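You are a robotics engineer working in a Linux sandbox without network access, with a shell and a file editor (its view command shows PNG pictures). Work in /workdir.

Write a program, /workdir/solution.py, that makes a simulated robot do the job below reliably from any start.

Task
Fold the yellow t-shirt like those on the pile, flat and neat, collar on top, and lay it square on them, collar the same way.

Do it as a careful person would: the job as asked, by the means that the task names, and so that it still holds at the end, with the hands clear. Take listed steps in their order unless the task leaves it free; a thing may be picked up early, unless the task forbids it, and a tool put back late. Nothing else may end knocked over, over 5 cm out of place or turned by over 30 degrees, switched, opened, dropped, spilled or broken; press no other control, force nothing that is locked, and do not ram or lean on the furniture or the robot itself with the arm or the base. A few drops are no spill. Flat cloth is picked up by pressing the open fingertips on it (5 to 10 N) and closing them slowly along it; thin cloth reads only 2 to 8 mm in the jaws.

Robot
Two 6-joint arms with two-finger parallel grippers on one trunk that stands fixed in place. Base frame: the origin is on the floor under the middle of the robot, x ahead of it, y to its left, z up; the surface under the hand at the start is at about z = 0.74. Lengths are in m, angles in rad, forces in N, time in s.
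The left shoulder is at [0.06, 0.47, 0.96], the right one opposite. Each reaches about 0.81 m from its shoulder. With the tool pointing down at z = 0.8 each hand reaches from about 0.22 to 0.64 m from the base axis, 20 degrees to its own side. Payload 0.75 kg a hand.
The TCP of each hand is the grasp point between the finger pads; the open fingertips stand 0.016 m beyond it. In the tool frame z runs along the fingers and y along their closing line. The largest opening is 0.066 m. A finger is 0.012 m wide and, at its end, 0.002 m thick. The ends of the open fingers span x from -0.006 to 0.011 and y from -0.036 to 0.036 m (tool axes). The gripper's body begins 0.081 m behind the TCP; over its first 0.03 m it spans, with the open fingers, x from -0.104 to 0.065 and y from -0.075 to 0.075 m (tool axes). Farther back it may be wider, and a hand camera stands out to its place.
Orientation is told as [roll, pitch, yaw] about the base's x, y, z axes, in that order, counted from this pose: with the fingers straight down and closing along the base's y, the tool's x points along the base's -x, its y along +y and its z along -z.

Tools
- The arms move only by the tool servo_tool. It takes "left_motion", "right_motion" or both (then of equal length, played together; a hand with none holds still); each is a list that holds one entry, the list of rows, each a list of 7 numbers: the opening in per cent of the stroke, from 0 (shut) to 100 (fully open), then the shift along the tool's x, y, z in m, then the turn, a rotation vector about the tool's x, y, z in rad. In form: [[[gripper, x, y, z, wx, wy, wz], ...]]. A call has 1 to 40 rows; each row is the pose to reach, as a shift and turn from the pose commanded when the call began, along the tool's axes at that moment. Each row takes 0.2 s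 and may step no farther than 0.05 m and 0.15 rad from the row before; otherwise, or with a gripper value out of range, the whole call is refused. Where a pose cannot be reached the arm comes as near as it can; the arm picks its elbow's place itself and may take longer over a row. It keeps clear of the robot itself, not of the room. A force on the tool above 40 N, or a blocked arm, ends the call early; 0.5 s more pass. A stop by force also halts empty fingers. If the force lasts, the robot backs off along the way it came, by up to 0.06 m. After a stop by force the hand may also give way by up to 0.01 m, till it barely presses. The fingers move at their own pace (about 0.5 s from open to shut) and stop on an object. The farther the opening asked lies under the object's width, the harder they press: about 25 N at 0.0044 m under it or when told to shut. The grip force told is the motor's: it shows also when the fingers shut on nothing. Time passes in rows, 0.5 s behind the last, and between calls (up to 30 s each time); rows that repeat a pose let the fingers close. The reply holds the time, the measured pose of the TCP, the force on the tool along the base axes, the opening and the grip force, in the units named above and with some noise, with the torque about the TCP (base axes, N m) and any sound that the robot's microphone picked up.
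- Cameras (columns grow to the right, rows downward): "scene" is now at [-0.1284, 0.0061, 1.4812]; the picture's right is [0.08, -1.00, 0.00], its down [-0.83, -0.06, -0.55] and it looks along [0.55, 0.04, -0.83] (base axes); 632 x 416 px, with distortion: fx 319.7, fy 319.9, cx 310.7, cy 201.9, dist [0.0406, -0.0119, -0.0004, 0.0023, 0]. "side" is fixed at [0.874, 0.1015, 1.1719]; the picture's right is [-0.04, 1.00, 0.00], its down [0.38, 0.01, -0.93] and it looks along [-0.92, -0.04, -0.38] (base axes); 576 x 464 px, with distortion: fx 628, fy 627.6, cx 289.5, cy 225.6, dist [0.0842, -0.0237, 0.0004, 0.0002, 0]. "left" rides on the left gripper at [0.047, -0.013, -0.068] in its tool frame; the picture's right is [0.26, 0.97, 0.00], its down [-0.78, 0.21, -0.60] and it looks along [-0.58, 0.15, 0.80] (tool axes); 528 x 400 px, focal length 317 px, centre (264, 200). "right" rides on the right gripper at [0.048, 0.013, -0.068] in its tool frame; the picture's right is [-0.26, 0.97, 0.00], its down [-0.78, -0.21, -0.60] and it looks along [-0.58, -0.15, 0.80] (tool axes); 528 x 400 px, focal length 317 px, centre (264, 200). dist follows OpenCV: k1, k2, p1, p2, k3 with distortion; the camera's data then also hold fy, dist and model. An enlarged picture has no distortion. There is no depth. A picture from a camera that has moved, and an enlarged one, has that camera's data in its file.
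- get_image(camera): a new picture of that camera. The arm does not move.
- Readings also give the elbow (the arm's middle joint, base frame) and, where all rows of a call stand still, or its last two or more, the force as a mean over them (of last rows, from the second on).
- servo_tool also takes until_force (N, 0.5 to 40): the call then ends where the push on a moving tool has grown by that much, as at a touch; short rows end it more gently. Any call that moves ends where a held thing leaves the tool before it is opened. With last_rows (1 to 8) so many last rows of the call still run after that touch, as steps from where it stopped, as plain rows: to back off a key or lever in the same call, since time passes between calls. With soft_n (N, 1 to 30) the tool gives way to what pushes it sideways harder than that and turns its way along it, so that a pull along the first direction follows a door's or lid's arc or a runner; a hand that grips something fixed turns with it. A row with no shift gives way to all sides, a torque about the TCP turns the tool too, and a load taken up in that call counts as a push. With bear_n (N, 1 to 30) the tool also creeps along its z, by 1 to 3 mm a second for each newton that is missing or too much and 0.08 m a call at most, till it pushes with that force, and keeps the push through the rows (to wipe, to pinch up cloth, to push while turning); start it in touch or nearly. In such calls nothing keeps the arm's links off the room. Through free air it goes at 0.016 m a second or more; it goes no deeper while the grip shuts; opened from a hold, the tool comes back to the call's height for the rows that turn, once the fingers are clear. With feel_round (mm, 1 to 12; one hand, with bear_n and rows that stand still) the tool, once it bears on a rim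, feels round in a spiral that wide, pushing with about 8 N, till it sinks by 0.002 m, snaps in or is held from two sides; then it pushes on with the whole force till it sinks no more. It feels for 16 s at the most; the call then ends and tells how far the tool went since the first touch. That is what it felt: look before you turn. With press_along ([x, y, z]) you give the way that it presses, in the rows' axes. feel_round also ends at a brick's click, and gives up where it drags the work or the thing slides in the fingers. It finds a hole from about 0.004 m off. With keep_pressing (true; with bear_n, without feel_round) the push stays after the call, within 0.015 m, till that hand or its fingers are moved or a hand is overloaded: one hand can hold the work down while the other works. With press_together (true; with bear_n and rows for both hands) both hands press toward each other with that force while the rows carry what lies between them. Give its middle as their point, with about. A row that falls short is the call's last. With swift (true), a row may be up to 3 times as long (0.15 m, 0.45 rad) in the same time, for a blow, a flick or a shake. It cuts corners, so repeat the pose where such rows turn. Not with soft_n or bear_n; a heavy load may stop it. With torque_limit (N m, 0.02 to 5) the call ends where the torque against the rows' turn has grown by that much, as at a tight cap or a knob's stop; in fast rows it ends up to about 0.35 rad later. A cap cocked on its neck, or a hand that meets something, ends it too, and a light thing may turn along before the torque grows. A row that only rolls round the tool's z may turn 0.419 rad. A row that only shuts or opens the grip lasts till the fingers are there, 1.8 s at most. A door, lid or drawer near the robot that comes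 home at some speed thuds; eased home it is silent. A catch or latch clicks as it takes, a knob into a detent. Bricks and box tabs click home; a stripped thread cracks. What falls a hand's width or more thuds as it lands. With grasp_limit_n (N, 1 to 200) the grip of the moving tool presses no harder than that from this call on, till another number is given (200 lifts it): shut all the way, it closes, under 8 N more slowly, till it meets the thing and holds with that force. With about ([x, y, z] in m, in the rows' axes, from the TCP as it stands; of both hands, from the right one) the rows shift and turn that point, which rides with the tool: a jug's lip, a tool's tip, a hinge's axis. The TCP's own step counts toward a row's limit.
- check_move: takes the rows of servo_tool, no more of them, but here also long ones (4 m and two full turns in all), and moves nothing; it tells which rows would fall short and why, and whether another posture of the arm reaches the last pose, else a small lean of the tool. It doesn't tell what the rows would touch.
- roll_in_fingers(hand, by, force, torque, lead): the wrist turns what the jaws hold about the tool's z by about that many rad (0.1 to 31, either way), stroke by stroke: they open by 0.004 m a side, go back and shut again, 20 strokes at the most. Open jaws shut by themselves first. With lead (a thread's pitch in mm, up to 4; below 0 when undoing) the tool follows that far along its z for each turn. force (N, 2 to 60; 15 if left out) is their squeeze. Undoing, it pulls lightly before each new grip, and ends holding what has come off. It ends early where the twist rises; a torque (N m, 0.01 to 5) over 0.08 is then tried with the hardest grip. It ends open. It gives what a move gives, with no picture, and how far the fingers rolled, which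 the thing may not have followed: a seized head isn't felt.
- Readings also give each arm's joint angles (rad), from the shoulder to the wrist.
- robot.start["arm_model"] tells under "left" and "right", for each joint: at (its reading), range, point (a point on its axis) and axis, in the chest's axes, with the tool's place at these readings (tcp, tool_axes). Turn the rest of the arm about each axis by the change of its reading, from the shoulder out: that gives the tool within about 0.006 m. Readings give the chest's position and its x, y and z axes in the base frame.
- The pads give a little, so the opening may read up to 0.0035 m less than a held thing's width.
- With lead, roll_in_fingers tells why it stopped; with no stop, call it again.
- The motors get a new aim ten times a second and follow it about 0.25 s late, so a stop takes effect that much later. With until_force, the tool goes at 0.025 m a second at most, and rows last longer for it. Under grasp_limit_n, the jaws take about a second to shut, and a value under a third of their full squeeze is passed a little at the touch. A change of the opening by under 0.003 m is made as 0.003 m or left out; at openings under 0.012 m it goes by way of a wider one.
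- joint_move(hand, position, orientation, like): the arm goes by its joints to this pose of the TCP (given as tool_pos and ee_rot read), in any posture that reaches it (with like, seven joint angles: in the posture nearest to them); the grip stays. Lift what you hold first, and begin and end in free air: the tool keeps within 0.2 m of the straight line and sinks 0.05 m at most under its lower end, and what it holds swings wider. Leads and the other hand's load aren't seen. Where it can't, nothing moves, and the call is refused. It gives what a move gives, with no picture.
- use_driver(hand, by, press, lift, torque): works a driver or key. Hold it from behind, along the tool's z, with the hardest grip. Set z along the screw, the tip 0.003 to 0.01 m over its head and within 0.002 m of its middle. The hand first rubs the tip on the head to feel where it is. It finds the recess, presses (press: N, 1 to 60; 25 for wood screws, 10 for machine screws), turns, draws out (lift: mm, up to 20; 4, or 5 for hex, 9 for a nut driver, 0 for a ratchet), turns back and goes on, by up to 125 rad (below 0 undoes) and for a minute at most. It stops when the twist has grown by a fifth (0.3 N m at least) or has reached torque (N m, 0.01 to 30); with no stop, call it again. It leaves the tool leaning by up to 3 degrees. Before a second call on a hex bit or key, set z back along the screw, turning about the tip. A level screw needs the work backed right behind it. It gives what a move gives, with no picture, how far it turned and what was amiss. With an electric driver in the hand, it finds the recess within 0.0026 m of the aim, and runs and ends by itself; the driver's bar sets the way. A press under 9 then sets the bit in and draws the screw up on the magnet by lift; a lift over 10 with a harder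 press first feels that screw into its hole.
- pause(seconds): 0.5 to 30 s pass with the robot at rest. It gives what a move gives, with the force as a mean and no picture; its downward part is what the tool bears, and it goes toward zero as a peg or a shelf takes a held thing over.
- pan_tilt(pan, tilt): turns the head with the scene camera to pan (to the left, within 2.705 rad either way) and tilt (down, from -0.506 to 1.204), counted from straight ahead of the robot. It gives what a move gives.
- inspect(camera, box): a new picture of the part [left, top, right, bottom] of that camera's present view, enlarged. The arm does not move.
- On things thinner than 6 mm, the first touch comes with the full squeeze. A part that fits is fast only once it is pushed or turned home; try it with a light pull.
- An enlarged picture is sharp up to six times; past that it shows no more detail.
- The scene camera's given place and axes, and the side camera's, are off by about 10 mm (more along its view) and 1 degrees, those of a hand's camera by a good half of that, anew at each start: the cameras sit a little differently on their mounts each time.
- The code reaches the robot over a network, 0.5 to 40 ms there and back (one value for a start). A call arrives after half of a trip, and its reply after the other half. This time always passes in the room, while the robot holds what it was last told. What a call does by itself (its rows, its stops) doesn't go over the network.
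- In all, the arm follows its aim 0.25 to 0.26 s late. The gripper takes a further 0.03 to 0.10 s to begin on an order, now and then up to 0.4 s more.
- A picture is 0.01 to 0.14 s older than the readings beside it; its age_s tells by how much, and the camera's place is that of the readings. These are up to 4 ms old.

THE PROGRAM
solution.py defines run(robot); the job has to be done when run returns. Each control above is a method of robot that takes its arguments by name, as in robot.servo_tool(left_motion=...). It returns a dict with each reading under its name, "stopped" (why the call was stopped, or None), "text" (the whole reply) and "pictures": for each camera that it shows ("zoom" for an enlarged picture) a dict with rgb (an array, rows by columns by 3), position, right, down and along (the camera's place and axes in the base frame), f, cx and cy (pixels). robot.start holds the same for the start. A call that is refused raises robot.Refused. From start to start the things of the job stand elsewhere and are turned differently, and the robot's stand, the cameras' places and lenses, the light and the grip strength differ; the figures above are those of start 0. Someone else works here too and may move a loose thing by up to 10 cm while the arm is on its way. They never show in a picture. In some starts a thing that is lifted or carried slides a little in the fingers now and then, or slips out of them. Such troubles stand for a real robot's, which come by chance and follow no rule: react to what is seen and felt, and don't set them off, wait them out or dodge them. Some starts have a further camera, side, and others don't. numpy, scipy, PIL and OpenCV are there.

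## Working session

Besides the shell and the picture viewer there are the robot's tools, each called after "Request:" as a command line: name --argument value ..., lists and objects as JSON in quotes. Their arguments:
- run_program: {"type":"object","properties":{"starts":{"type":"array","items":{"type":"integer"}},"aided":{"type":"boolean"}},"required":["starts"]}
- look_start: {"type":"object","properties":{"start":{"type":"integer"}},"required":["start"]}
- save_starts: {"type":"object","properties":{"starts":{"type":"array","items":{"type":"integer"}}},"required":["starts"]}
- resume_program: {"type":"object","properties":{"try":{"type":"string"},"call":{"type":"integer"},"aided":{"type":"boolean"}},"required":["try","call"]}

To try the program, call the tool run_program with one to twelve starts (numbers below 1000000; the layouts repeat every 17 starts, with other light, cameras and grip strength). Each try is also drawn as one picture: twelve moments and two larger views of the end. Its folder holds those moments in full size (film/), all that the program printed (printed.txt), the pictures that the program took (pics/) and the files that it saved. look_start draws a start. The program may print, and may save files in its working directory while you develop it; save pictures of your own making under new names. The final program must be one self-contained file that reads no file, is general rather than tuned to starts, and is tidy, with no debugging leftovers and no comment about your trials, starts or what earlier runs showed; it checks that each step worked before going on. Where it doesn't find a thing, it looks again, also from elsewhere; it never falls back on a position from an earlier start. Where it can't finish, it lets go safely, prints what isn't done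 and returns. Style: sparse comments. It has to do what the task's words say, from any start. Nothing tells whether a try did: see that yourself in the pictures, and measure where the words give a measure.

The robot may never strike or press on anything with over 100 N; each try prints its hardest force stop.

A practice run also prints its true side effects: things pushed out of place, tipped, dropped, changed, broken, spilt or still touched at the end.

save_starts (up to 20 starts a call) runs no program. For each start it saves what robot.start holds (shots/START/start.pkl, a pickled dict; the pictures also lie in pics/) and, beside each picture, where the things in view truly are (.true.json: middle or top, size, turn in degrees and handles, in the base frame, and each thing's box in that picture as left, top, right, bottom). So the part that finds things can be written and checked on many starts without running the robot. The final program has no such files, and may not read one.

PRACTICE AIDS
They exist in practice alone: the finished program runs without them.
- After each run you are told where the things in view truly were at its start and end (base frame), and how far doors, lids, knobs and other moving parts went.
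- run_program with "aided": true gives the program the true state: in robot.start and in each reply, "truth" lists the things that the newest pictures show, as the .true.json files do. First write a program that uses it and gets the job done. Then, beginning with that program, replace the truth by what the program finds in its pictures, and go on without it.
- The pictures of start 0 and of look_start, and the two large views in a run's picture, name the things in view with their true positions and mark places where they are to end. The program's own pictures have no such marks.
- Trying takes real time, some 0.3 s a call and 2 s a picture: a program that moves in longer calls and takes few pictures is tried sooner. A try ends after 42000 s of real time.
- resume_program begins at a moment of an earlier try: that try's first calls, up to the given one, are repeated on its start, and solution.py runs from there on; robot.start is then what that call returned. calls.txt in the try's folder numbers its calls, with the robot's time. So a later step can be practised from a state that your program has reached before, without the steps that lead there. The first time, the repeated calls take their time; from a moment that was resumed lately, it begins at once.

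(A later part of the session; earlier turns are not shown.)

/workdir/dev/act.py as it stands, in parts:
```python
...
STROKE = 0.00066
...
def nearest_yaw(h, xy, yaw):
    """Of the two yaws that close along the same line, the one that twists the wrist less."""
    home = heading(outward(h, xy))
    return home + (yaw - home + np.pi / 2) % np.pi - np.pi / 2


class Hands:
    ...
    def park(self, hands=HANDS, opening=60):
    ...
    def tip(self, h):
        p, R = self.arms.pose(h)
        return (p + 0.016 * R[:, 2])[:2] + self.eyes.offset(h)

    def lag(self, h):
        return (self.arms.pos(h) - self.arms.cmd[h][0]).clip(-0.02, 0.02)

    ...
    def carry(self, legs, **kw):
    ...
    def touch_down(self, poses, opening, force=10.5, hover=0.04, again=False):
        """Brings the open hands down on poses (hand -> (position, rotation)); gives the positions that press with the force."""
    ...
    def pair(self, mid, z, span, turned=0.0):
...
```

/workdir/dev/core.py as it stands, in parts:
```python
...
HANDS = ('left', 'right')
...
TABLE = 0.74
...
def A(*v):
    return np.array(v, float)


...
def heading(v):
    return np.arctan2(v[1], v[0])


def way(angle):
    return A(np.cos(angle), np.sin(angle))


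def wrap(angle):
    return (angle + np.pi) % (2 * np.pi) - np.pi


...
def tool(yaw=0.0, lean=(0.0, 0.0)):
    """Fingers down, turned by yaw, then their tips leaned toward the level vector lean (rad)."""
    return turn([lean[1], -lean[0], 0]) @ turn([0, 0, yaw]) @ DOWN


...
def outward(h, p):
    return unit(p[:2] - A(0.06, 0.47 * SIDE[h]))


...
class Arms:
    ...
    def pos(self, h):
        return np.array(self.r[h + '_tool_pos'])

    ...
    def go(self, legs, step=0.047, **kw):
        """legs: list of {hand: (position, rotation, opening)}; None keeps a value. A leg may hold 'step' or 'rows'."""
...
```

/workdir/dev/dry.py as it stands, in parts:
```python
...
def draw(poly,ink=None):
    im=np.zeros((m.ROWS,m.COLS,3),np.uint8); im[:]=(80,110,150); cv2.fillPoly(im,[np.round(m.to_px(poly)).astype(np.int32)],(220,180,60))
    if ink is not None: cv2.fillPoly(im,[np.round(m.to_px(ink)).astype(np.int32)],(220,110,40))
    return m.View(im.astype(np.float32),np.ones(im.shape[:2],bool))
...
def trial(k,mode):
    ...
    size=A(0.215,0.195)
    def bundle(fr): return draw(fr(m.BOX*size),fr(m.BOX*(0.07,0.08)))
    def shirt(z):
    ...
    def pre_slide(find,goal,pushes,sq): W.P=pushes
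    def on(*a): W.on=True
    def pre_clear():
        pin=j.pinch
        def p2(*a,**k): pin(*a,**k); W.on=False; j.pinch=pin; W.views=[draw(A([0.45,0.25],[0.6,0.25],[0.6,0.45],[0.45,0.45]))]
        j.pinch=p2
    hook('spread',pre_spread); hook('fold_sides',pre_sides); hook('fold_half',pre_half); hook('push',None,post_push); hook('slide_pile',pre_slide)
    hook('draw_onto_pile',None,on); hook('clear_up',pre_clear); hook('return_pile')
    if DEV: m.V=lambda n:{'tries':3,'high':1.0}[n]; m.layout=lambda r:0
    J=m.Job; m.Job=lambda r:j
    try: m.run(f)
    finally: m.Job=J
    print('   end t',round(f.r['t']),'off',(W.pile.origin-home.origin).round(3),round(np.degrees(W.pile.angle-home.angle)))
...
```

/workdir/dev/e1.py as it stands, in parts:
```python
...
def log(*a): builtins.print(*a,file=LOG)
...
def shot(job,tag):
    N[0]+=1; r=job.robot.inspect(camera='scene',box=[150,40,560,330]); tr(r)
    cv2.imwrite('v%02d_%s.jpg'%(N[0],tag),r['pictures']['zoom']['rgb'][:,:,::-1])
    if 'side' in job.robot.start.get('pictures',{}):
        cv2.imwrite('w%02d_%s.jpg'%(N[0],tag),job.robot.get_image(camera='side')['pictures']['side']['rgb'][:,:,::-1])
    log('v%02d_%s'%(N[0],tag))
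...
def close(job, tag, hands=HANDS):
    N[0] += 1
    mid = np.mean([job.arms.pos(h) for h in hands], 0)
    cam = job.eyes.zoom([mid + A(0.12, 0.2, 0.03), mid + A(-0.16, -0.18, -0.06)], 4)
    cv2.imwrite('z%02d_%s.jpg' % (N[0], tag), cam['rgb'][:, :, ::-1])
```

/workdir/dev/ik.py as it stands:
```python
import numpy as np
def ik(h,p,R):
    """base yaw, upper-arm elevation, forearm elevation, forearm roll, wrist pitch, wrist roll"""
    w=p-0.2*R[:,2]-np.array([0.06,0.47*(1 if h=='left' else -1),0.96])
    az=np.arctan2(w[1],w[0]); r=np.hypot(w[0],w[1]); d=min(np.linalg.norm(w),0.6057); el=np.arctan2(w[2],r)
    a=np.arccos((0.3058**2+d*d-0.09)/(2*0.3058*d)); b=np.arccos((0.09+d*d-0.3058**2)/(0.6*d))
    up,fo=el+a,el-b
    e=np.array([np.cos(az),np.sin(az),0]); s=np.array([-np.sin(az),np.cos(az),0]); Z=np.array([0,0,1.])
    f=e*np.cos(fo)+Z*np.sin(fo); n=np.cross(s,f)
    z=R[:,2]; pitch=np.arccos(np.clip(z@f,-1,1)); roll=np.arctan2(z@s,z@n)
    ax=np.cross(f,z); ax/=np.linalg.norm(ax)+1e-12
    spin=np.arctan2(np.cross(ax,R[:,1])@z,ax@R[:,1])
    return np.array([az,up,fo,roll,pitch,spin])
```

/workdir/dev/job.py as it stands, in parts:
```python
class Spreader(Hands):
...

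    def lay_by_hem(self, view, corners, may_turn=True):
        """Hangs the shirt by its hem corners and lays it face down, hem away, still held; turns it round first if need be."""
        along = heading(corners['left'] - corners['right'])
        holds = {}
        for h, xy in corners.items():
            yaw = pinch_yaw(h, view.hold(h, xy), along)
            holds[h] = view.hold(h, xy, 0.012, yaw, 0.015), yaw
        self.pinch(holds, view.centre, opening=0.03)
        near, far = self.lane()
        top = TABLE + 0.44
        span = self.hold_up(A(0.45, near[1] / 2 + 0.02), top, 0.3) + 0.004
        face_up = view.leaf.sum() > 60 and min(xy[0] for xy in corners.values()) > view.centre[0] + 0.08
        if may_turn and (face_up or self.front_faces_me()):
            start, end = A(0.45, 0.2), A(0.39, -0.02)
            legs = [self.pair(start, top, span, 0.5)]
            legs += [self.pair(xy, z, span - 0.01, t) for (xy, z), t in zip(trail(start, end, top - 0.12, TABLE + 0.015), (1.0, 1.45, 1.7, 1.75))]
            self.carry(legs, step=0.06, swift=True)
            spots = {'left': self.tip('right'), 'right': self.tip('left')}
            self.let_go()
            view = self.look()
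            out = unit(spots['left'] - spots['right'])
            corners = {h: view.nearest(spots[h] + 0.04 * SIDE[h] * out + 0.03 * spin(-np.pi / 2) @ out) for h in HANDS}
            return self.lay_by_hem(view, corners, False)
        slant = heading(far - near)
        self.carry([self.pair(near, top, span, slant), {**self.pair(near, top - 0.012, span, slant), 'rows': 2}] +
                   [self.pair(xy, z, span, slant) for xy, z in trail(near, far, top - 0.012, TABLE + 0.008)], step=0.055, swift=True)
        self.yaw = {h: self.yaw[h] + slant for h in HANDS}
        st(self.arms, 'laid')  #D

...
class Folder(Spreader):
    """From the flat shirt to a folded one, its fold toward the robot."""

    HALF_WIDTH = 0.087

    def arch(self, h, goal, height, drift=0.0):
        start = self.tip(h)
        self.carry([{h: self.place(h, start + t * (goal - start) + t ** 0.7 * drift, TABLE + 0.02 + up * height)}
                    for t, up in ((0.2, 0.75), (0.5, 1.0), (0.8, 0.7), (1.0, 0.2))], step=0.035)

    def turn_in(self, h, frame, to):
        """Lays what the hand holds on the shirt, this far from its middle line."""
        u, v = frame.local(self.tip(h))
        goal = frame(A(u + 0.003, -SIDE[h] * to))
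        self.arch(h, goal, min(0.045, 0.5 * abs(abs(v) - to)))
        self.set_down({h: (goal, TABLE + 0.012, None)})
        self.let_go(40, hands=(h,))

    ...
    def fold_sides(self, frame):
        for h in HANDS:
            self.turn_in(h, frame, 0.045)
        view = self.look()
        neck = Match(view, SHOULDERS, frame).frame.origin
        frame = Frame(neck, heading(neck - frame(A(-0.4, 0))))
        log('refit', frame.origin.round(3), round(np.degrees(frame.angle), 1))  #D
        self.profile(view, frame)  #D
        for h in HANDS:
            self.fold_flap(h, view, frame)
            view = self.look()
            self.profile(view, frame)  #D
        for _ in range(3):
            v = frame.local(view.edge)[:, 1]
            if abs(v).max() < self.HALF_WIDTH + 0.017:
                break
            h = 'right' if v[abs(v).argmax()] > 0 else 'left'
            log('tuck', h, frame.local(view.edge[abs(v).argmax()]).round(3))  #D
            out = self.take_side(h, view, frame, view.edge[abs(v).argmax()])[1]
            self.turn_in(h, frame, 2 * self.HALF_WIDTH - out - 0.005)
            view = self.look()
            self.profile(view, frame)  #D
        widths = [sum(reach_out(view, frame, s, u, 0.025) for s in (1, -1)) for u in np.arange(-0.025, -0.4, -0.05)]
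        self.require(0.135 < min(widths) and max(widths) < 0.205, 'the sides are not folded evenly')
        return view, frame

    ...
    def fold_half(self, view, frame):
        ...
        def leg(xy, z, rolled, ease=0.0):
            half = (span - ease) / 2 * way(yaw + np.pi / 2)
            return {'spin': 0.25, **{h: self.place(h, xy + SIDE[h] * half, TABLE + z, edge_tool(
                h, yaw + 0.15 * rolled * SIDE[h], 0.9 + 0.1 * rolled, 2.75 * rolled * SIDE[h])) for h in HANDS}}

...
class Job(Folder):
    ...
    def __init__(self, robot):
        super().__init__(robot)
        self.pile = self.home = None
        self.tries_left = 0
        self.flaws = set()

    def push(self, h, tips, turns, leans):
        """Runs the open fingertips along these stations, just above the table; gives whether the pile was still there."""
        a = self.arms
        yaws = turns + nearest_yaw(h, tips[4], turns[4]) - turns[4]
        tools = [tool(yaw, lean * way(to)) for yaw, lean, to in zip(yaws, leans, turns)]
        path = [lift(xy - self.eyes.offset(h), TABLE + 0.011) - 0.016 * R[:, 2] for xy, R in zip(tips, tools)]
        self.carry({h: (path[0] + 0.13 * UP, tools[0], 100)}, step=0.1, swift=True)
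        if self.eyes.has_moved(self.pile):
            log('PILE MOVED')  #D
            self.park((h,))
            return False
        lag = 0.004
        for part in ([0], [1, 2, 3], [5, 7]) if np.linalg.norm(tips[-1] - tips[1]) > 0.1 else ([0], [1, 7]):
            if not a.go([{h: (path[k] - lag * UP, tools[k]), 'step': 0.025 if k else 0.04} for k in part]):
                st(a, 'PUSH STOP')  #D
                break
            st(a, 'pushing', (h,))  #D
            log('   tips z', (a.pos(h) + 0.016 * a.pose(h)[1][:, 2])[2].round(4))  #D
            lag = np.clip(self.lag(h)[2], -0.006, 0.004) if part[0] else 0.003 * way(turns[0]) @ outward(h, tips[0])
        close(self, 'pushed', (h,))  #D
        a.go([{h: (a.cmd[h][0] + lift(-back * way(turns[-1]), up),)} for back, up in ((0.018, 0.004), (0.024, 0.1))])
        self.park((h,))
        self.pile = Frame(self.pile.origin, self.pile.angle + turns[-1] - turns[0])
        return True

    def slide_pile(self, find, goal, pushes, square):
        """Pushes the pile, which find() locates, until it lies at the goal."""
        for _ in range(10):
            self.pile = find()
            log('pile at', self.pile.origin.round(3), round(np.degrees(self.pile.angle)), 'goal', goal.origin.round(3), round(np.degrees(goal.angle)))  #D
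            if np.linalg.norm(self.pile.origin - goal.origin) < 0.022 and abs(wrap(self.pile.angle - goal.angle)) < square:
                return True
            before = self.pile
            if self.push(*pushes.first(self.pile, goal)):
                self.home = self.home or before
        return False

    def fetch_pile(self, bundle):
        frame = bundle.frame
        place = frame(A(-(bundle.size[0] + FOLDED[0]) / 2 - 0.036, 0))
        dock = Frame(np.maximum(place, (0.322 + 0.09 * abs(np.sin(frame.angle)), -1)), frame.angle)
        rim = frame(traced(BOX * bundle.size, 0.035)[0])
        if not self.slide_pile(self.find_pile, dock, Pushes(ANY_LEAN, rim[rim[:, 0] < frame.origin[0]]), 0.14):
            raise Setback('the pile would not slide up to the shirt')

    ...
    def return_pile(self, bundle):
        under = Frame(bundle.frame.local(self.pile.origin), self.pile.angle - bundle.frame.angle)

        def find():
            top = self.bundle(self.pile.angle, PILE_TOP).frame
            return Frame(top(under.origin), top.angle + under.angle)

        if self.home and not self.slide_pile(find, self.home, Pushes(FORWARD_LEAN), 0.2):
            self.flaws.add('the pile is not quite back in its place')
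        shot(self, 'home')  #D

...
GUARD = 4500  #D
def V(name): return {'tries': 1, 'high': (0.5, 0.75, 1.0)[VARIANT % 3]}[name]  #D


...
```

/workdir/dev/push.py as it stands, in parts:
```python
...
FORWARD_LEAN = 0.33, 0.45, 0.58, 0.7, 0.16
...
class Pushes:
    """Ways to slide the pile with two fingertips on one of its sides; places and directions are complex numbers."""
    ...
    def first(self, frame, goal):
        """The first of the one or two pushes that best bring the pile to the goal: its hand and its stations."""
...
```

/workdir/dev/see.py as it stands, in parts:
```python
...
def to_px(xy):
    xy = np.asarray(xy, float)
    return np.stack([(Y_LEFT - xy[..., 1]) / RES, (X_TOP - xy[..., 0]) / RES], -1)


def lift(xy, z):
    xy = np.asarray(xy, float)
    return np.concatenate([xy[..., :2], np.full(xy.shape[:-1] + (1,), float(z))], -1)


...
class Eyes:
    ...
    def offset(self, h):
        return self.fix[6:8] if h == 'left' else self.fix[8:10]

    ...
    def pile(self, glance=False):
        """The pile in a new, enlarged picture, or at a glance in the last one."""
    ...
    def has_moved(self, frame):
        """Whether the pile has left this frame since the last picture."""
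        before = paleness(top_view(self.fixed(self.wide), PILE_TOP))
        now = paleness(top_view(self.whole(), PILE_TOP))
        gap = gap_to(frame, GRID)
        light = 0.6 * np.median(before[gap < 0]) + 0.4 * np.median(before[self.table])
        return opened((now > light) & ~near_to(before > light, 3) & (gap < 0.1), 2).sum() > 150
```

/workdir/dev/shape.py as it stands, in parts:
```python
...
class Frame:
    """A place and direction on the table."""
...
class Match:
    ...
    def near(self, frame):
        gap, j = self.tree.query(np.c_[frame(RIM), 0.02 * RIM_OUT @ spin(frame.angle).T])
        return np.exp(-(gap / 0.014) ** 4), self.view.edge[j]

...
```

```bash
cd /workdir/dev; python3 - <<'E'
s=open('job.py').read()
a=s.index("    def push(self, h, tips"); b=s.index("    def fetch_pile")
s=s[:a]+'''    def push(self, h, tips, turns, leans):
        """Runs the open fingertips along this track, just above the table; gives whether they got to its end."""
        a = self.arms
        run = np.r_[0, np.cumsum(np.linalg.norm(np.diff(tips, axis=0), axis=1))]
        marks = np.linspace(0, run[-1], int(run[-1] / 0.033) + 2)
        track = [A(*(np.interp(s, run, v) for v in (*tips.T, turns, leans))) for s in marks]
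        twist = nearest_yaw(h, tips[4], turns[4]) - turns[4] - self.skew[h]

        def pose(k, z):
            R = tool(track[k][2] + twist, track[k][3] * way(track[k][2]))
            return lift(track[k][:2] - self.eyes.offset(h), z) - 0.016 * R[:, 2], R

        self.carry({h: (*pose(0, TABLE + 0.14), 100)}, step=0.1, swift=True)
        if self.eyes.has_moved(self.pile):
            log('PILE MOVED')  #D
            self.park((h,))
            return False
        self.home = self.home or self.pile
        self.touch_down({h: pose(0, TABLE)}, 100 * STROKE, 11, again=True)
        level = self.tip_height(h) + 0.007
        a.go({h: pose(0, level + 0.004)})
        k, snags, lag = 1, 0, 0.004 * way(turns[0]) @ outward(h, tips[0]) - 0.002
        log('   level', level.round(4), 'risen', self.tip_height(h).round(4))  #D
        while k < len(track) and snags < 4:
            free = a.go({h: pose(k, level - lag)}, step=0.034) and self.lag(h)[:2] @ way(track[k][2]) > -0.016
            log('   seg' if free else 'JAM', k, self.tip(h).round(3), 'z', round(1000 * (self.tip_height(h) - level), 1), 'lag', (1000 * self.lag(h)).round(), 'F', a.r[h + '_force'], a.r['stopped'] or '')  #D
            if free:
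                k, lag = k + 1, np.clip(self.lag(h)[2], -0.012, 0.006)
                level = max(level, self.tip_height(h) + 0.004) if a.r[h + '_force'][2] > 9.5 else level
            else:
                snags, level = snags + 1, level + 0.003
                a.go({h: (a.pos(h) + lift(-0.008 * way(track[k][2]), 0.01),)})
        close(self, 'pushed', (h,))  #D
        a.go([{h: (a.cmd[h][0] + lift(-back * way(track[k - 1][2]), up),)} for back, up in ((0.018, 0.004), (0.024, 0.1))])
        self.park((h,))
        self.pile = Frame(self.pile.origin, self.pile.angle + track[k - 1][2] - turns[0])
        return k == len(track)

    def slide_pile(self, find, goal, pushes, square):
        """Pushes the pile, which find() locates, until it lies at the goal; learns how each hand is turned from its reading."""
        self.pile = find()
        for _ in range(12):
            log('pile at', self.pile.origin.round(3), round(np.degrees(self.pile.angle)), 'goal', goal.origin.round(3), round(np.degrees(goal.angle)), self.skew)  #D
            if np.linalg.norm(self.pile.origin - goal.origin) < 0.024 and abs(wrap(self.pile.angle - goal.angle)) < square:
                return True
            h, tips, turns, leans = pushes.first(self.pile, goal)
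            whole = self.push(h, tips, turns, leans)
            meant, self.pile = self.pile.angle, find()
            if whole and np.linalg.norm(tips[-1] - tips[1]) > 0.07:
                self.skew[h] += 0.7 * np.clip(wrap(self.pile.angle - meant), -0.15, 0.15)
        return False

'''+s[b:]
s=s.replace("        self.tries_left = 0\n        self.flaws = set()","        self.skew = {h: 0.0 for h in HANDS}\n        self.tries_left = 0\n        self.flaws = set()")
s=s.replace("rim[rim[:, 0] < frame.origin[0]]), 0.14)","rim[rim[:, 0] < frame.origin[0]]), 0.16)")
s=s.replace("Pushes(FORWARD_LEAN), 0.2)","Pushes(FORWARD_LEAN), 0.22)")
s=s.replace('''        slant = heading(far - near)
''','''        self.free_sleeves(near[1] / 2 + 0.02, span)
        slant = heading(far - near)
''')
s=s.replace('''    def lay_by_hem(self''','''    def free_sleeves(self, y, span):
        """Lays the top of the hanging shirt on its back and peels it off, so that the sleeves hang on the side that will lie up."""
        down_and_up = (0.58, 0.44), (0.45, 0.315), (0.33, 0.18), (0.28, 0.11), (0.28, 0.11), (0.34, 0.2), (0.46, 0.33), (0.54, 0.45)
        self.carry([self.pair(A(x, y), TABLE + z, span) for x, z in down_and_up[:4]], step=0.06, swift=True); shot(self, 'reversed')  #D
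        down_and_up = down_and_up[5:]  #D
        self.carry([self.pair(A(x, y), TABLE + z, span) for x, z in down_and_up], step=0.06, swift=True)
        shot(self, 'peeled')  #D

    def lay_by_hem(self''')
s=s.replace("HALF_WIDTH = 0.087","HALF_WIDTH = 0.083")
s=s.replace("self.turn_in(h, frame, 0.045)","self.turn_in(h, frame, 2 * self.HALF_WIDTH - 0.129)")
s=s.replace('''            half = (span - ease) / 2 * way(yaw + np.pi / 2)
''','''            half = (span - ease) / 2 * way(yaw + np.pi / 2)
            z = min(z, 0.05 + (z - 0.05) * V('arc'))  #D
''')
s=s.replace("def V(name): return {'tries': 1, 'high': (0.5, 0.75, 1.0)[VARIANT % 3]}[name]","def V(name): return {'tries': 1, 'arc': (1.0, 0.35)[VARIANT % 2], 'high': (1.0, 1.5)[VARIANT // 2 % 2]}[name]")
open('job.py','w').write(s)
s=open('act.py').read()
s=s.replace('''    def lag(self, h):''','''    def tip_height(self, h):
        p, R = self.arms.pose(h)
        return p[2] + 0.016 * R[2, 2]

    def lag(self, h):''')
open('act.py','w').write(s)
s=open('dry.py').read()
s=s.replace("{'tries':3,'high':1.0}","{'tries':3,'high':1.5,'arc':0.35}")
s=s.replace("cv2.fillPoly(im,[np.round(m.to_px(ink)).astype(np.int32)],(220,110,40))","cv2.fillPoly(im,[np.round(m.to_px(ink)).astype(np.int32)],(100,150,60))").replace("fr(m.BOX*(0.07,0.08))","fr(m.BOX*(0.03,0.02))")
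open('dry.py','w').write(s)
E
./mk.sh core.py e1.py see.py shape.py act.py push.py job.py; python3 dry.py 9 0:redo 1 2>&1 | cut -c1-170 | tail -80
```

```text
built
          push right side 90.0 aside 0.018 slip -0.04 to (0.325+0.011j) -2.0 cost 0.015 0.0 [0.33 0.33 0.33 0.33 0.33 0.33 0.33 0.33]
-- push 64.4
-- draw_onto_pile 79.1
JOINT left [0.488 0.108 0.762] [-0.68  0.65 -0.78 -0.23  0.25 -1.25] 0.04
JOINT left [0.488 0.108 0.763] [-0.68  0.65 -0.78 -0.23  0.25 -1.25] 0.0
       on pile [-0. -0.] 2 corners [[-0.007, 0.012], [-0.001, 0.003], [0.007, -0.012], [0.001, -0.003]]
-- return_pile 94.5
-- slide_pile 94.5
          push left side -90.0 aside -0.012 slip 0.02 to (0.35-0.182j) 11.0 cost 0.012 0.011 [0.33 0.33 0.33 0.33 0.33 0.33 0.33 0.33]
-- push 94.5
          push right side -90.0 aside -0.03 slip 0.02 to (0.386-0.29j) 22.0 cost 0.012 0.002 [0.33 0.33 0.33 0.33 0.33 0.33 0.33 0.33]
-- push 106.4
Done: the folded shirt lies on the pile.
   end t 117 off [0.003 0.004] 1
===== 0:redo
-- spread 1.5
-- fold_sides 43.2
       tuck right [-0.412  0.148]
-- fold_half 84.9
       hem end -0.399 goal [ 0.64 -0.  ] from [0.305 0.   ] span 0.164
-- slide_pile 99.7
          push right side 180.0 aside -0.018 slip 0.02 to (0.373-0.381j) -1.0 cost 0.011 0.018 [-0.16  0.    0.16  0.16  0.33  0.33  0.33  0.33]
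-- push 99.7
          push right side 90.0 aside -0.02 slip 0.09 to (0.362-0.291j) 6.0 cost 0.01 0.015 [0.33 0.33 0.33 0.33 0.33 0.33 0.33 0.33]
-- push 111.3
          push right side 90.0 aside -0.002 slip 0.07 to (0.327+0.007j) -2.0 cost 0.014 0.0 [0.33 0.33 0.33 0.33 0.33 0.33 0.33 0.33]
-- push 120.9
-- draw_onto_pile 135.4
       on pile [ 0.05  -0.001] 2 corners [[0.042, 0.009], [0.051, 0.002], [0.057, -0.01], [0.048, -0.004]]
       FLAW the shirt does not lie square on the pile
       FAILED the shirt does not lie square on the pile
Setback: the shirt does not lie square on the pile
-- clear_up 152.4
-- slide_pile 163.6
          push left side -90.0 aside -0.042 slip 0.21 to (0.417-0.176j) 34.0 cost 0.017 0.02 [0.33 0.33 0.33 0.33 0.33 0.33 0.33 0.33]
-- push 163.6
          push right side -90.0 aside 0.015 slip 0.11 to (0.507-0.401j) -5.0 cost 0.016 0.007 [0.33 0.33 0.33 0.33 0.33 0.33 0.33 0.33]
-- push 176.9
-- spread 190.9
-- fold_sides 232.6
       tuck right [-0.412  0.148]
-- fold_half 274.3
       hem end -0.399 goal [ 0.64 -0.  ] from [0.305 0.   ] span 0.164
-- slide_pile 289.1
          push right side 180.0 aside -0.015 slip 0.09 to (0.374-0.399j) -2.0 cost 0.011 0.018 [-0.16  0.    0.16  0.16  0.33  0.33  0.33  0.33]
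-- push 289.1
          push right side 90.0 aside -0.018 slip 0.02 to (0.368-0.241j) 12.0 cost 0.012 0.014 [0.33 0.33 0.33 0.33 0.33 0.33 0.33 0.33]
-- push 300.7
          push right side 90.0 aside 0.012 slip -0.02 to (0.334+0.017j) 0.0 cost 0.013 0.003 [0.33 0.33 0.33 0.33 0.33 0.33 0.33 0.33]
-- push 312.6
-- draw_onto_pile 325.9
       on pile [-0.  0.] -1 corners [[-0.002, 0.004], [0.006, 0.009], [0.002, -0.004], [-0.006, -0.008]]
-- return_pile 341.1
-- slide_pile 341.1
          push left side -90.0 aside -0.039 slip 0.2 to (0.441-0.23j) 30.0 cost 0.016 0.017 [0.33 0.33 0.33 0.33 0.33 0.33 0.45 0.7 ]
-- push 341.1
          push right side -90.0 aside 0.021 slip 0.11 to (0.503-0.397j) -2.0 cost 0.015 0.002 [0.33 0.33 0.33 0.33 0.33 0.33 0.33 0.33]
-- push 355.3
Done: the folded shirt lies on the pile.
   end t 368 off [0.003 0.007] 11
===== 1
-- spread 1.5
-- fold_sides 18.2
-- fold_half 49.6
       hem end -0.399 goal [ 0.64 -0.  ] from [0.305 0.   ] span 0.164
-- slide_pile 64.4
          push right side 90.0 aside 0.018 slip -0.05 to (0.321-0.09j) -2.0 cost 0.016 0.01 [0.33 0.33 0.33 0.33 0.33 0.33 0.33 0.33]
-- push 64.4
          push right side 90.0 aside -0.006 slip 0.0 to (0.326+0.011j) -2.0 cost 0.01 0.0 [0.33 0.33 0.33 0.33 0.33 0.33 0.33 0.33]
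-- push 80.7
-- draw_onto_pile 91.0
       on pile [-0. -0.] 1 corners [[-0.007, 0.008], [0.002, 0.004], [0.007, -0.009], [-0.003, -0.004]]
-- return_pile 106.2
-- slide_pile 106.2
          push left side -90.0 aside -0.006 slip 0.01 to (0.318-0.132j) 2.0 cost 0.011 0.016 [0.33 0.33 0.33 0.33 0.33 0.33 0.33 0.33]
-- push 106.2
          push right side -90.0 aside -0.018 slip 0.04 to (0.421-0.445j) 33.0 cost 0.016 0.004 [0.33 0.33 0.33 0.33 0.33 0.33 0.33 0.33]
-- push 117.2
Done: the folded shirt lies on the pile.
   end t 133 off [-0.003 -0.   ] 0
```

```bash
cd /workdir/dev; python3 dry.py 9 14 2>&1 | cut -c1-130 | grep -v push | head -30; grep -n 'JOINT' -B8 fake.py | head -40; for f in core see shape act push job; do cp $f.py ${f}_021.py; done
```

```text
===== 9
-- spread 1.5
-- fold_sides 18.2
-- fold_half 49.6
       hem end -0.399 goal [0.639 0.007] from [0.305 0.025] span 0.166
-- slide_pile 64.4
-- draw_onto_pile 79.1
JOINT left [0.488 0.108 0.762] [-0.68  0.65 -0.78 -0.23  0.25 -1.25] 0.04
JOINT left [0.488 0.108 0.763] [-0.68  0.65 -0.78 -0.23  0.25 -1.25] 0.0
       on pile [-0. -0.] 2 corners [[-0.007, 0.012], [-0.001, 0.003], [0.007, -0.012], [0.001, -0.003]]
-- return_pile 94.5
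-- slide_pile 94.5
Done: the folded shirt lies on the pile.
   end t 117 off [0.003 0.004] 1
===== 14
-- spread 1.5
-- fold_sides 18.2
-- fold_half 49.8
JOINT right [ 0.309 -0.015  0.796] [ 0.94  0.8  -0.92  1.66  0.33 -0.24] 0.8
       hem end -0.4 goal [0.64  0.021] from [0.307 0.067] span 0.165
-- slide_pile 64.8
-- draw_onto_pile 81.3
       on pile [0. 0.] 1 corners [[-0.005, 0.007], [0.003, 0.005], [0.005, -0.007], [-0.003, -0.005]]
-- return_pile 96.9
-- slide_pile 96.9
Done: the folded shirt lies on the pile.
   end t 113 off [0.01  0.017] 2
25-                z=np.vstack([np.zeros(7),rows])
26-                assert np.linalg.norm(np.diff(z[:,1:4],axis=0),axis=1).max()<=0.05*m
27-                Q=Rot.from_rotvec(z[:,4:]); assert (Q[:-1].inv()*Q[1:]).magnitude().max()<=0.15*m
28-                if np.linalg.norm(np.diff(z[:,4:],axis=0),axis=1).max()>0.15*m: print('rotvec diff',np.linalg.norm(np.diff(z[:,4:],axis=0),axis=1).max())
29-                R=Rot.from_euler('xyz',r[h+'_ee_rot']).as_matrix()@DOWN
30-                for q in rows:
31-                    sl=s.mod.slack(h,r[h+'_tool_pos']+R@q[1:4],R@Rot.from_rotvec(q[4:]).as_matrix())
32-                    P=r[h+'_tool_pos']+R@q[1:4]; M=R@Rot.from_rotvec(q[4:]).as_matrix(); track.setdefault(h,[]).append((P,M)); j=ik(h,P,M); j0=s.j.get(h,j); s.j[h]=j
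33:                    if j[4]<0.25 or j[4]>2.15 or abs(j[5])>2.95 or abs(j[3])>2.5 or np.abs(j-j0).max()>0.62: print('JOINT',h,P.round(3),j.round(2),np.abs(j-j0).max().round(2))
```

Request:
run_program --starts '[62,65,68,69,70,71,73,74,76,77,78,81]' --aided true

```text
start 62: the program ran to its end; ended at 322 s after 373 calls; force stops 1, the hardest at 40 N; side effects: none; picture: runs/024_start62/film.png
truly, at the start (base frame, m): yellow t-shirt middle [0.479, 0.067, 0.768], its own corners (two of the hem, then the upper outer ends) [[0.414, 0.077, 0.742], [0.453, -0.006, 0.742], [0.486, -0.029, 0.741], [0.425, 0.144, 0.741]], the middle of its top edge [0.58, 0.058, 0.742], 20% lying open; folded white t-shirt middle [0.467, -0.392, 0.771], turned -119.0 degrees; folded green t-shirt middle [0.465, -0.384, 0.75], turned -121.0 degrees
truly, at the end (base frame, m): yellow t-shirt middle [0.59, 0.011, 0.758], its own corners (two of the hem, then the upper outer ends) [[0.688, 0.047, 0.759], [0.687, 0.022, 0.756], [0.553, -0.028, 0.748], [0.593, -0.008, 0.764]], the middle of its top edge [0.688, 0.007, 0.756], 26% lying open; folded white t-shirt middle [0.47, -0.401, 0.771], turned -120.0 degrees; folded green t-shirt middle [0.469, -0.399, 0.75], turned -121.0 degrees
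[ WARN:0@1961.478] global loadsave.cpp:1063 imwrite_ Unsupported depth image for selected encoder is fallbacked to CV_8U.
Setback: a move was stopped
Not done: the shirt is not folded on the pile in its place; the pile would not slide back

start 65: the program ran to its end; ended at 169 s after 191 calls; force stops 0; side effects: none; picture: runs/024_start65/film.png
truly, at the start (base frame, m): yellow t-shirt middle [0.363, 0.149, 0.768], its own corners (two of the hem, then the upper outer ends) [[0.304, 0.177, 0.742], [0.317, 0.086, 0.742], [0.342, 0.054, 0.741], [0.334, 0.237, 0.741]], the middle of its top edge [0.458, 0.111, 0.742], 20% lying open; folded white t-shirt middle [0.406, -0.255, 0.771], turned -57.0 degrees; folded green t-shirt middle [0.402, -0.256, 0.75], turned -59.0 degrees
truly, at the end (base frame, m): yellow t-shirt middle [0.415, -0.254, 0.794], its own corners (two of the hem, then the upper outer ends) [[0.483, -0.118, 0.783], [0.521, -0.263, 0.793], [0.414, -0.324, 0.793], [0.421, -0.25, 0.786]], the middle of its top edge [0.485, -0.19, 0.787], 31% lying open; folded white t-shirt middle [0.425, -0.24, 0.771], turned -55.0 degrees; folded green t-shirt middle [0.42, -0.244, 0.75], turned -57.0 degrees
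[ WARN:0@1897.447] global loadsave.cpp:1063 imwrite_ Unsupported depth image for selected encoder is fallbacked to CV_8U.
Not quite done: the folded shirt is not the size of the others; the shirt does not lie square on the pile

start 68: the program ran to its end; ended at 249 s after 286 calls; force stops 0; side effects: none; picture: runs/024_start68/film.png
truly, at the start (base frame, m): yellow t-shirt middle [0.356, 0.144, 0.768], its own corners (two of the hem, then the upper outer ends) [[0.292, 0.159, 0.742], [0.325, 0.073, 0.742], [0.356, 0.047, 0.741], [0.309, 0.224, 0.741]], the middle of its top edge [0.456, 0.127, 0.742], 20% lying open
truly, at the end (base frame, m): yellow t-shirt middle [0.498, -0.428, 0.796], its own corners (two of the hem, then the upper outer ends) [[0.605, -0.421, 0.795], [0.555, -0.448, 0.787], [0.454, -0.468, 0.788], [0.489, -0.352, 0.801]], the middle of its top edge [0.601, -0.455, 0.791], 28% lying open; folded white t-shirt middle [0.518, -0.418, 0.771], turned -100.0 degrees; folded green t-shirt middle [0.521, -0.425, 0.75], turned -101.0 degrees
[ WARN:0@1970.451] global loadsave.cpp:1063 imwrite_ Unsupported depth image for selected encoder is fallbacked to CV_8U.
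Not quite done: the folded shirt is not square; the shirt does not lie square on the pile

start 69: the program ran to its end; ended at 194 s after 208 calls; force stops 1, the hardest at 48 N; side effects: kid pile was pushed out of place; kid pile was pushed out of place; picture: runs/024_start69/film.png
truly, at the start (base frame, m): yellow t-shirt middle [0.31, 0.058, 0.768], its own corners (two of the hem, then the upper outer ends) [[0.25, 0.085, 0.742], [0.266, -0.005, 0.742], [0.292, -0.037, 0.741], [0.278, 0.146, 0.741]], the middle of its top edge [0.406, 0.024, 0.742], 20% lying open
truly, at the end (base frame, m): yellow t-shirt middle [0.607, -0.005, 0.757], its own corners (two of the hem, then the upper outer ends) [[0.661, 0.018, 0.755], [0.692, -0.046, 0.76], [0.643, -0.058, 0.765], [0.598, -0.004, 0.745]], the middle of its top edge [0.718, 0.007, 0.742], 28% lying open; folded white t-shirt middle [0.433, -0.455, 0.75], turned -65.0 degrees; folded green t-shirt middle [0.465, -0.605, 0.771], turned -66.0 degrees
[ WARN:0@2183.742] global loadsave.cpp:1063 imwrite_ Unsupported depth image for selected encoder is fallbacked to CV_8U.
Setback: a move was stopped
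Not done: the shirt is not folded on the pile in its place; a move was stopped

start 70: the program ran to its end; ended at 236 s after 270 calls; force stops 1, the hardest at 40 N; side effects: none; picture: runs/024_start70/film.png
truly, at the start (base frame, m): yellow t-shirt middle [0.432, 0.026, 0.768], its own corners (two of the hem, then the upper outer ends) [[0.381, 0.067, 0.742], [0.372, -0.024, 0.742], [0.389, -0.061, 0.741], [0.424, 0.119, 0.741]], the middle of its top edge [0.515, -0.033, 0.742], 21% lying open; folded white t-shirt middle [0.43, -0.359, 0.771], turned -68.0 degrees; folded green t-shirt middle [0.428, -0.356, 0.75], turned -70.0 degrees
truly, at the end (base frame, m): yellow t-shirt middle [0.44, -0.359, 0.794], its own corners (two of the hem, then the upper outer ends) [[0.516, -0.232, 0.774], [0.547, -0.375, 0.798], [0.448, -0.404, 0.798], [0.413, -0.332, 0.791]], the middle of its top edge [0.513, -0.306, 0.787], 32% lying open; folded white t-shirt middle [0.449, -0.356, 0.771], turned -61.0 degrees; folded green t-shirt middle [0.434, -0.331, 0.75], turned -58.0 degrees
[ WARN:0@1650.306] global loadsave.cpp:1063 imwrite_ Unsupported depth image for selected encoder is fallbacked to CV_8U.
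Not quite done: the folded shirt is not the size of the others; the shirt does not lie square on the pile

start 71: the program ran to its end; ended at 229 s after 267 calls; force stops 0; side effects: none; picture: runs/024_start71/film.png
truly, at the start (base frame, m): yellow t-shirt middle [0.407, 0.064, 0.768], its own corners (two of the hem, then the upper outer ends) [[0.342, 0.072, 0.742], [0.383, -0.01, 0.742], [0.417, -0.032, 0.741], [0.351, 0.139, 0.741]], the middle of its top edge [0.508, 0.058, 0.742], 20% lying open; folded white t-shirt middle [0.476, -0.321, 0.771], turned -75.0 degrees; folded green t-shirt middle [0.475, -0.312, 0.75], turned -78.0 degrees
truly, at the end (base frame, m): yellow t-shirt middle [0.428, -0.333, 0.799], its own corners (two of the hem, then the upper outer ends) [[0.463, -0.272, 0.793], [0.517, -0.417, 0.781], [0.409, -0.361, 0.787], [0.402, -0.284, 0.811]], the middle of its top edge [0.543, -0.316, 0.784], 27% lying open; folded white t-shirt middle [0.448, -0.336, 0.771], turned -73.0 degrees; folded green t-shirt middle [0.46, -0.324, 0.75], turned -74.0 degrees
[ WARN:0@1944.550] global loadsave.cpp:1063 imwrite_ Unsupported depth image for selected encoder is fallbacked to CV_8U.
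Not done: the shirt is not folded on the pile in its place; a move was stopped

start 73: the program ran to its end; ended at 218 s after 252 calls; force stops 0; side effects: none; picture: runs/024_start73/film.png
truly, at the start (base frame, m): yellow t-shirt middle [0.369, -0.013, 0.768], its own corners (two of the hem, then the upper outer ends) [[0.304, -0.004, 0.742], [0.344, -0.087, 0.742], [0.378, -0.11, 0.741], [0.314, 0.062, 0.741]], the middle of its top edge [0.47, -0.02, 0.742], 21% lying open
truly, at the end (base frame, m): yellow t-shirt middle [0.375, -0.512, 0.795], its own corners (two of the hem, then the upper outer ends) [[0.471, -0.484, 0.79], [0.43, -0.555, 0.794], [0.38, -0.516, 0.787], [0.39, -0.452, 0.797]], the middle of its top edge [0.479, -0.571, 0.783], 31% lying open; folded white t-shirt middle [0.385, -0.509, 0.771], turned -111.0 degrees; folded green t-shirt middle [0.398, -0.509, 0.75], turned -112.0 degrees
[ WARN:0@1969.341] global loadsave.cpp:1063 imwrite_ Unsupported depth image for selected encoder is fallbacked to CV_8U.
Not quite done: the folded shirt is not the size of the others; the shirt does not lie square on the pile

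start 74: the program ran to its end; ended at 199 s after 230 calls; force stops 0; side effects: none; picture: runs/024_start74/film.png
truly, at the start (base frame, m): yellow t-shirt middle [0.37, 0.004, 0.768], its own corners (two of the hem, then the upper outer ends) [[0.32, 0.046, 0.742], [0.31, -0.045, 0.742], [0.326, -0.083, 0.741], [0.364, 0.097, 0.741]], the middle of its top edge [0.452, -0.056, 0.742], 21% lying open; folded white t-shirt middle [0.399, -0.386, 0.771], turned -114.0 degrees; folded green t-shirt middle [0.397, -0.377, 0.75], turned -116.0 degrees
truly, at the end (base frame, m): yellow t-shirt middle [0.37, -0.386, 0.798], its own corners (two of the hem, then the upper outer ends) [[0.489, -0.381, 0.798], [0.448, -0.45, 0.796], [0.321, -0.389, 0.786], [0.39, -0.301, 0.804]], the middle of its top edge [0.453, -0.439, 0.797], 27% lying open; folded white t-shirt middle [0.388, -0.4, 0.771], turned -113.0 degrees; folded green t-shirt middle [0.392, -0.395, 0.75], turned -112.0 degrees
[ WARN:0@2087.164] global loadsave.cpp:1063 imwrite_ Unsupported depth image for selected encoder is fallbacked to CV_8U.
Done: the folded shirt lies on the pile.

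start 76: the program ran to its end; ended at 211 s after 236 calls; force stops 0; side effects: none; picture: runs/024_start76/film.png
truly, at the start (base frame, m): yellow t-shirt middle [0.367, -0.008, 0.768], its own corners (two of the hem, then the upper outer ends) [[0.302, -0.014, 0.742], [0.361, -0.085, 0.742], [0.399, -0.099, 0.741], [0.296, 0.053, 0.741]], the middle of its top edge [0.468, 0.009, 0.742], 21% lying open; folded white t-shirt middle [0.512, -0.365, 0.771], turned -73.0 degrees; folded green t-shirt middle [0.51, -0.358, 0.75], turned -75.0 degrees
truly, at the end (base frame, m): yellow t-shirt middle [0.509, -0.374, 0.797], its own corners (two of the hem, then the upper outer ends) [[0.579, -0.314, 0.791], [0.602, -0.373, 0.796], [0.489, -0.411, 0.794], [0.447, -0.31, 0.8]], the middle of its top edge [0.613, -0.336, 0.788], 28% lying open; folded white t-shirt middle [0.514, -0.36, 0.771], turned -67.0 degrees; folded green t-shirt middle [0.521, -0.359, 0.75], turned -68.0 degrees
[ WARN:0@2056.545] global loadsave.cpp:1063 imwrite_ Unsupported depth image for selected encoder is fallbacked to CV_8U.
Done: the folded shirt lies on the pile.

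start 77: the program ran to its end; ended at 200 s after 223 calls; force stops 0; side effects: none; picture: runs/024_start77/film.png
truly, at the start (base frame, m): yellow t-shirt middle [0.437, 0.112, 0.768], its own corners (two of the hem, then the upper outer ends) [[0.377, 0.139, 0.742], [0.393, 0.048, 0.742], [0.42, 0.017, 0.741], [0.404, 0.2, 0.741]], the middle of its top edge [0.533, 0.078, 0.742], 20% lying open; folded white t-shirt middle [0.387, -0.295, 0.771], turned -66.0 degrees; folded green t-shirt middle [0.384, -0.294, 0.75], turned -68.0 degrees
truly, at the end (base frame, m): yellow t-shirt middle [0.393, -0.294, 0.796], its own corners (two of the hem, then the upper outer ends) [[0.458, -0.267, 0.8], [0.493, -0.287, 0.792], [0.389, -0.291, 0.786], [0.402, -0.301, 0.81]], the middle of its top edge [0.475, -0.243, 0.788], 28% lying open; folded white t-shirt middle [0.394, -0.29, 0.771], turned -65.0 degrees; folded green t-shirt middle [0.391, -0.287, 0.75], turned -67.0 degrees
[ WARN:0@2248.071] global loadsave.cpp:1063 imwrite_ Unsupported depth image for selected encoder is fallbacked to CV_8U.
Done: the folded shirt lies on the pile.

start 78: the program ran to its end; ended at 235 s after 274 calls; force stops 0; side effects: none; picture: runs/024_start78/film.png
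truly, at the start (base frame, m): yellow t-shirt middle [0.408, 0.106, 0.768], its own corners (two of the hem, then the upper outer ends) [[0.343, 0.097, 0.742], [0.405, 0.028, 0.742], [0.443, 0.016, 0.741], [0.335, 0.163, 0.741]], the middle of its top edge [0.508, 0.127, 0.742], 21% lying open
truly, at the end (base frame, m): yellow t-shirt middle [0.467, -0.365, 0.8], its own corners (two of the hem, then the upper outer ends) [[0.532, -0.31, 0.798], [0.541, -0.429, 0.785], [0.445, -0.407, 0.803], [0.445, -0.304, 0.808]], the middle of its top edge [0.582, -0.361, 0.783], 26% lying open; folded white t-shirt middle [0.494, -0.358, 0.771], turned -79.0 degrees; folded green t-shirt middle [0.524, -0.349, 0.75], turned -81.0 degrees
[ WARN:0@2130.515] global loadsave.cpp:1063 imwrite_ Unsupported depth image for selected encoder is fallbacked to CV_8U.
Not quite done: the folded shirt is not square; the shirt does not lie square on the pile

start 81: the program ran to its end; ended at 229 s after 281 calls; force stops 0; side effects: none; picture: runs/024_start81/film.png
truly, at the start (base frame, m): yellow t-shirt middle [0.43, 0.149, 0.768], its own corners (two of the hem, then the upper outer ends) [[0.367, 0.166, 0.742], [0.397, 0.079, 0.742], [0.427, 0.052, 0.741], [0.385, 0.231, 0.741]], the middle of its top edge [0.53, 0.13, 0.742], 20% lying open; folded white t-shirt middle [0.503, -0.381, 0.771], turned -113.0 degrees; folded green t-shirt middle [0.501, -0.372, 0.75], turned -115.0 degrees
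truly, at the end (base frame, m): yellow t-shirt middle [0.499, -0.364, 0.795], its own corners (two of the hem, then the upper outer ends) [[0.604, -0.355, 0.79], [0.537, -0.422, 0.793], [0.473, -0.39, 0.792], [0.52, -0.39, 0.786]], the middle of its top edge [0.618, -0.399, 0.779], 30% lying open; folded white t-shirt middle [0.503, -0.366, 0.771], turned -110.0 degrees; folded green t-shirt middle [0.547, -0.372, 0.75], turned -96.0 degrees
[ WARN:0@1564.724] global loadsave.cpp:1063 imwrite_ Unsupported depth image for selected encoder is fallbacked to CV_8U.
Done: the folded shirt lies on the pile.
```

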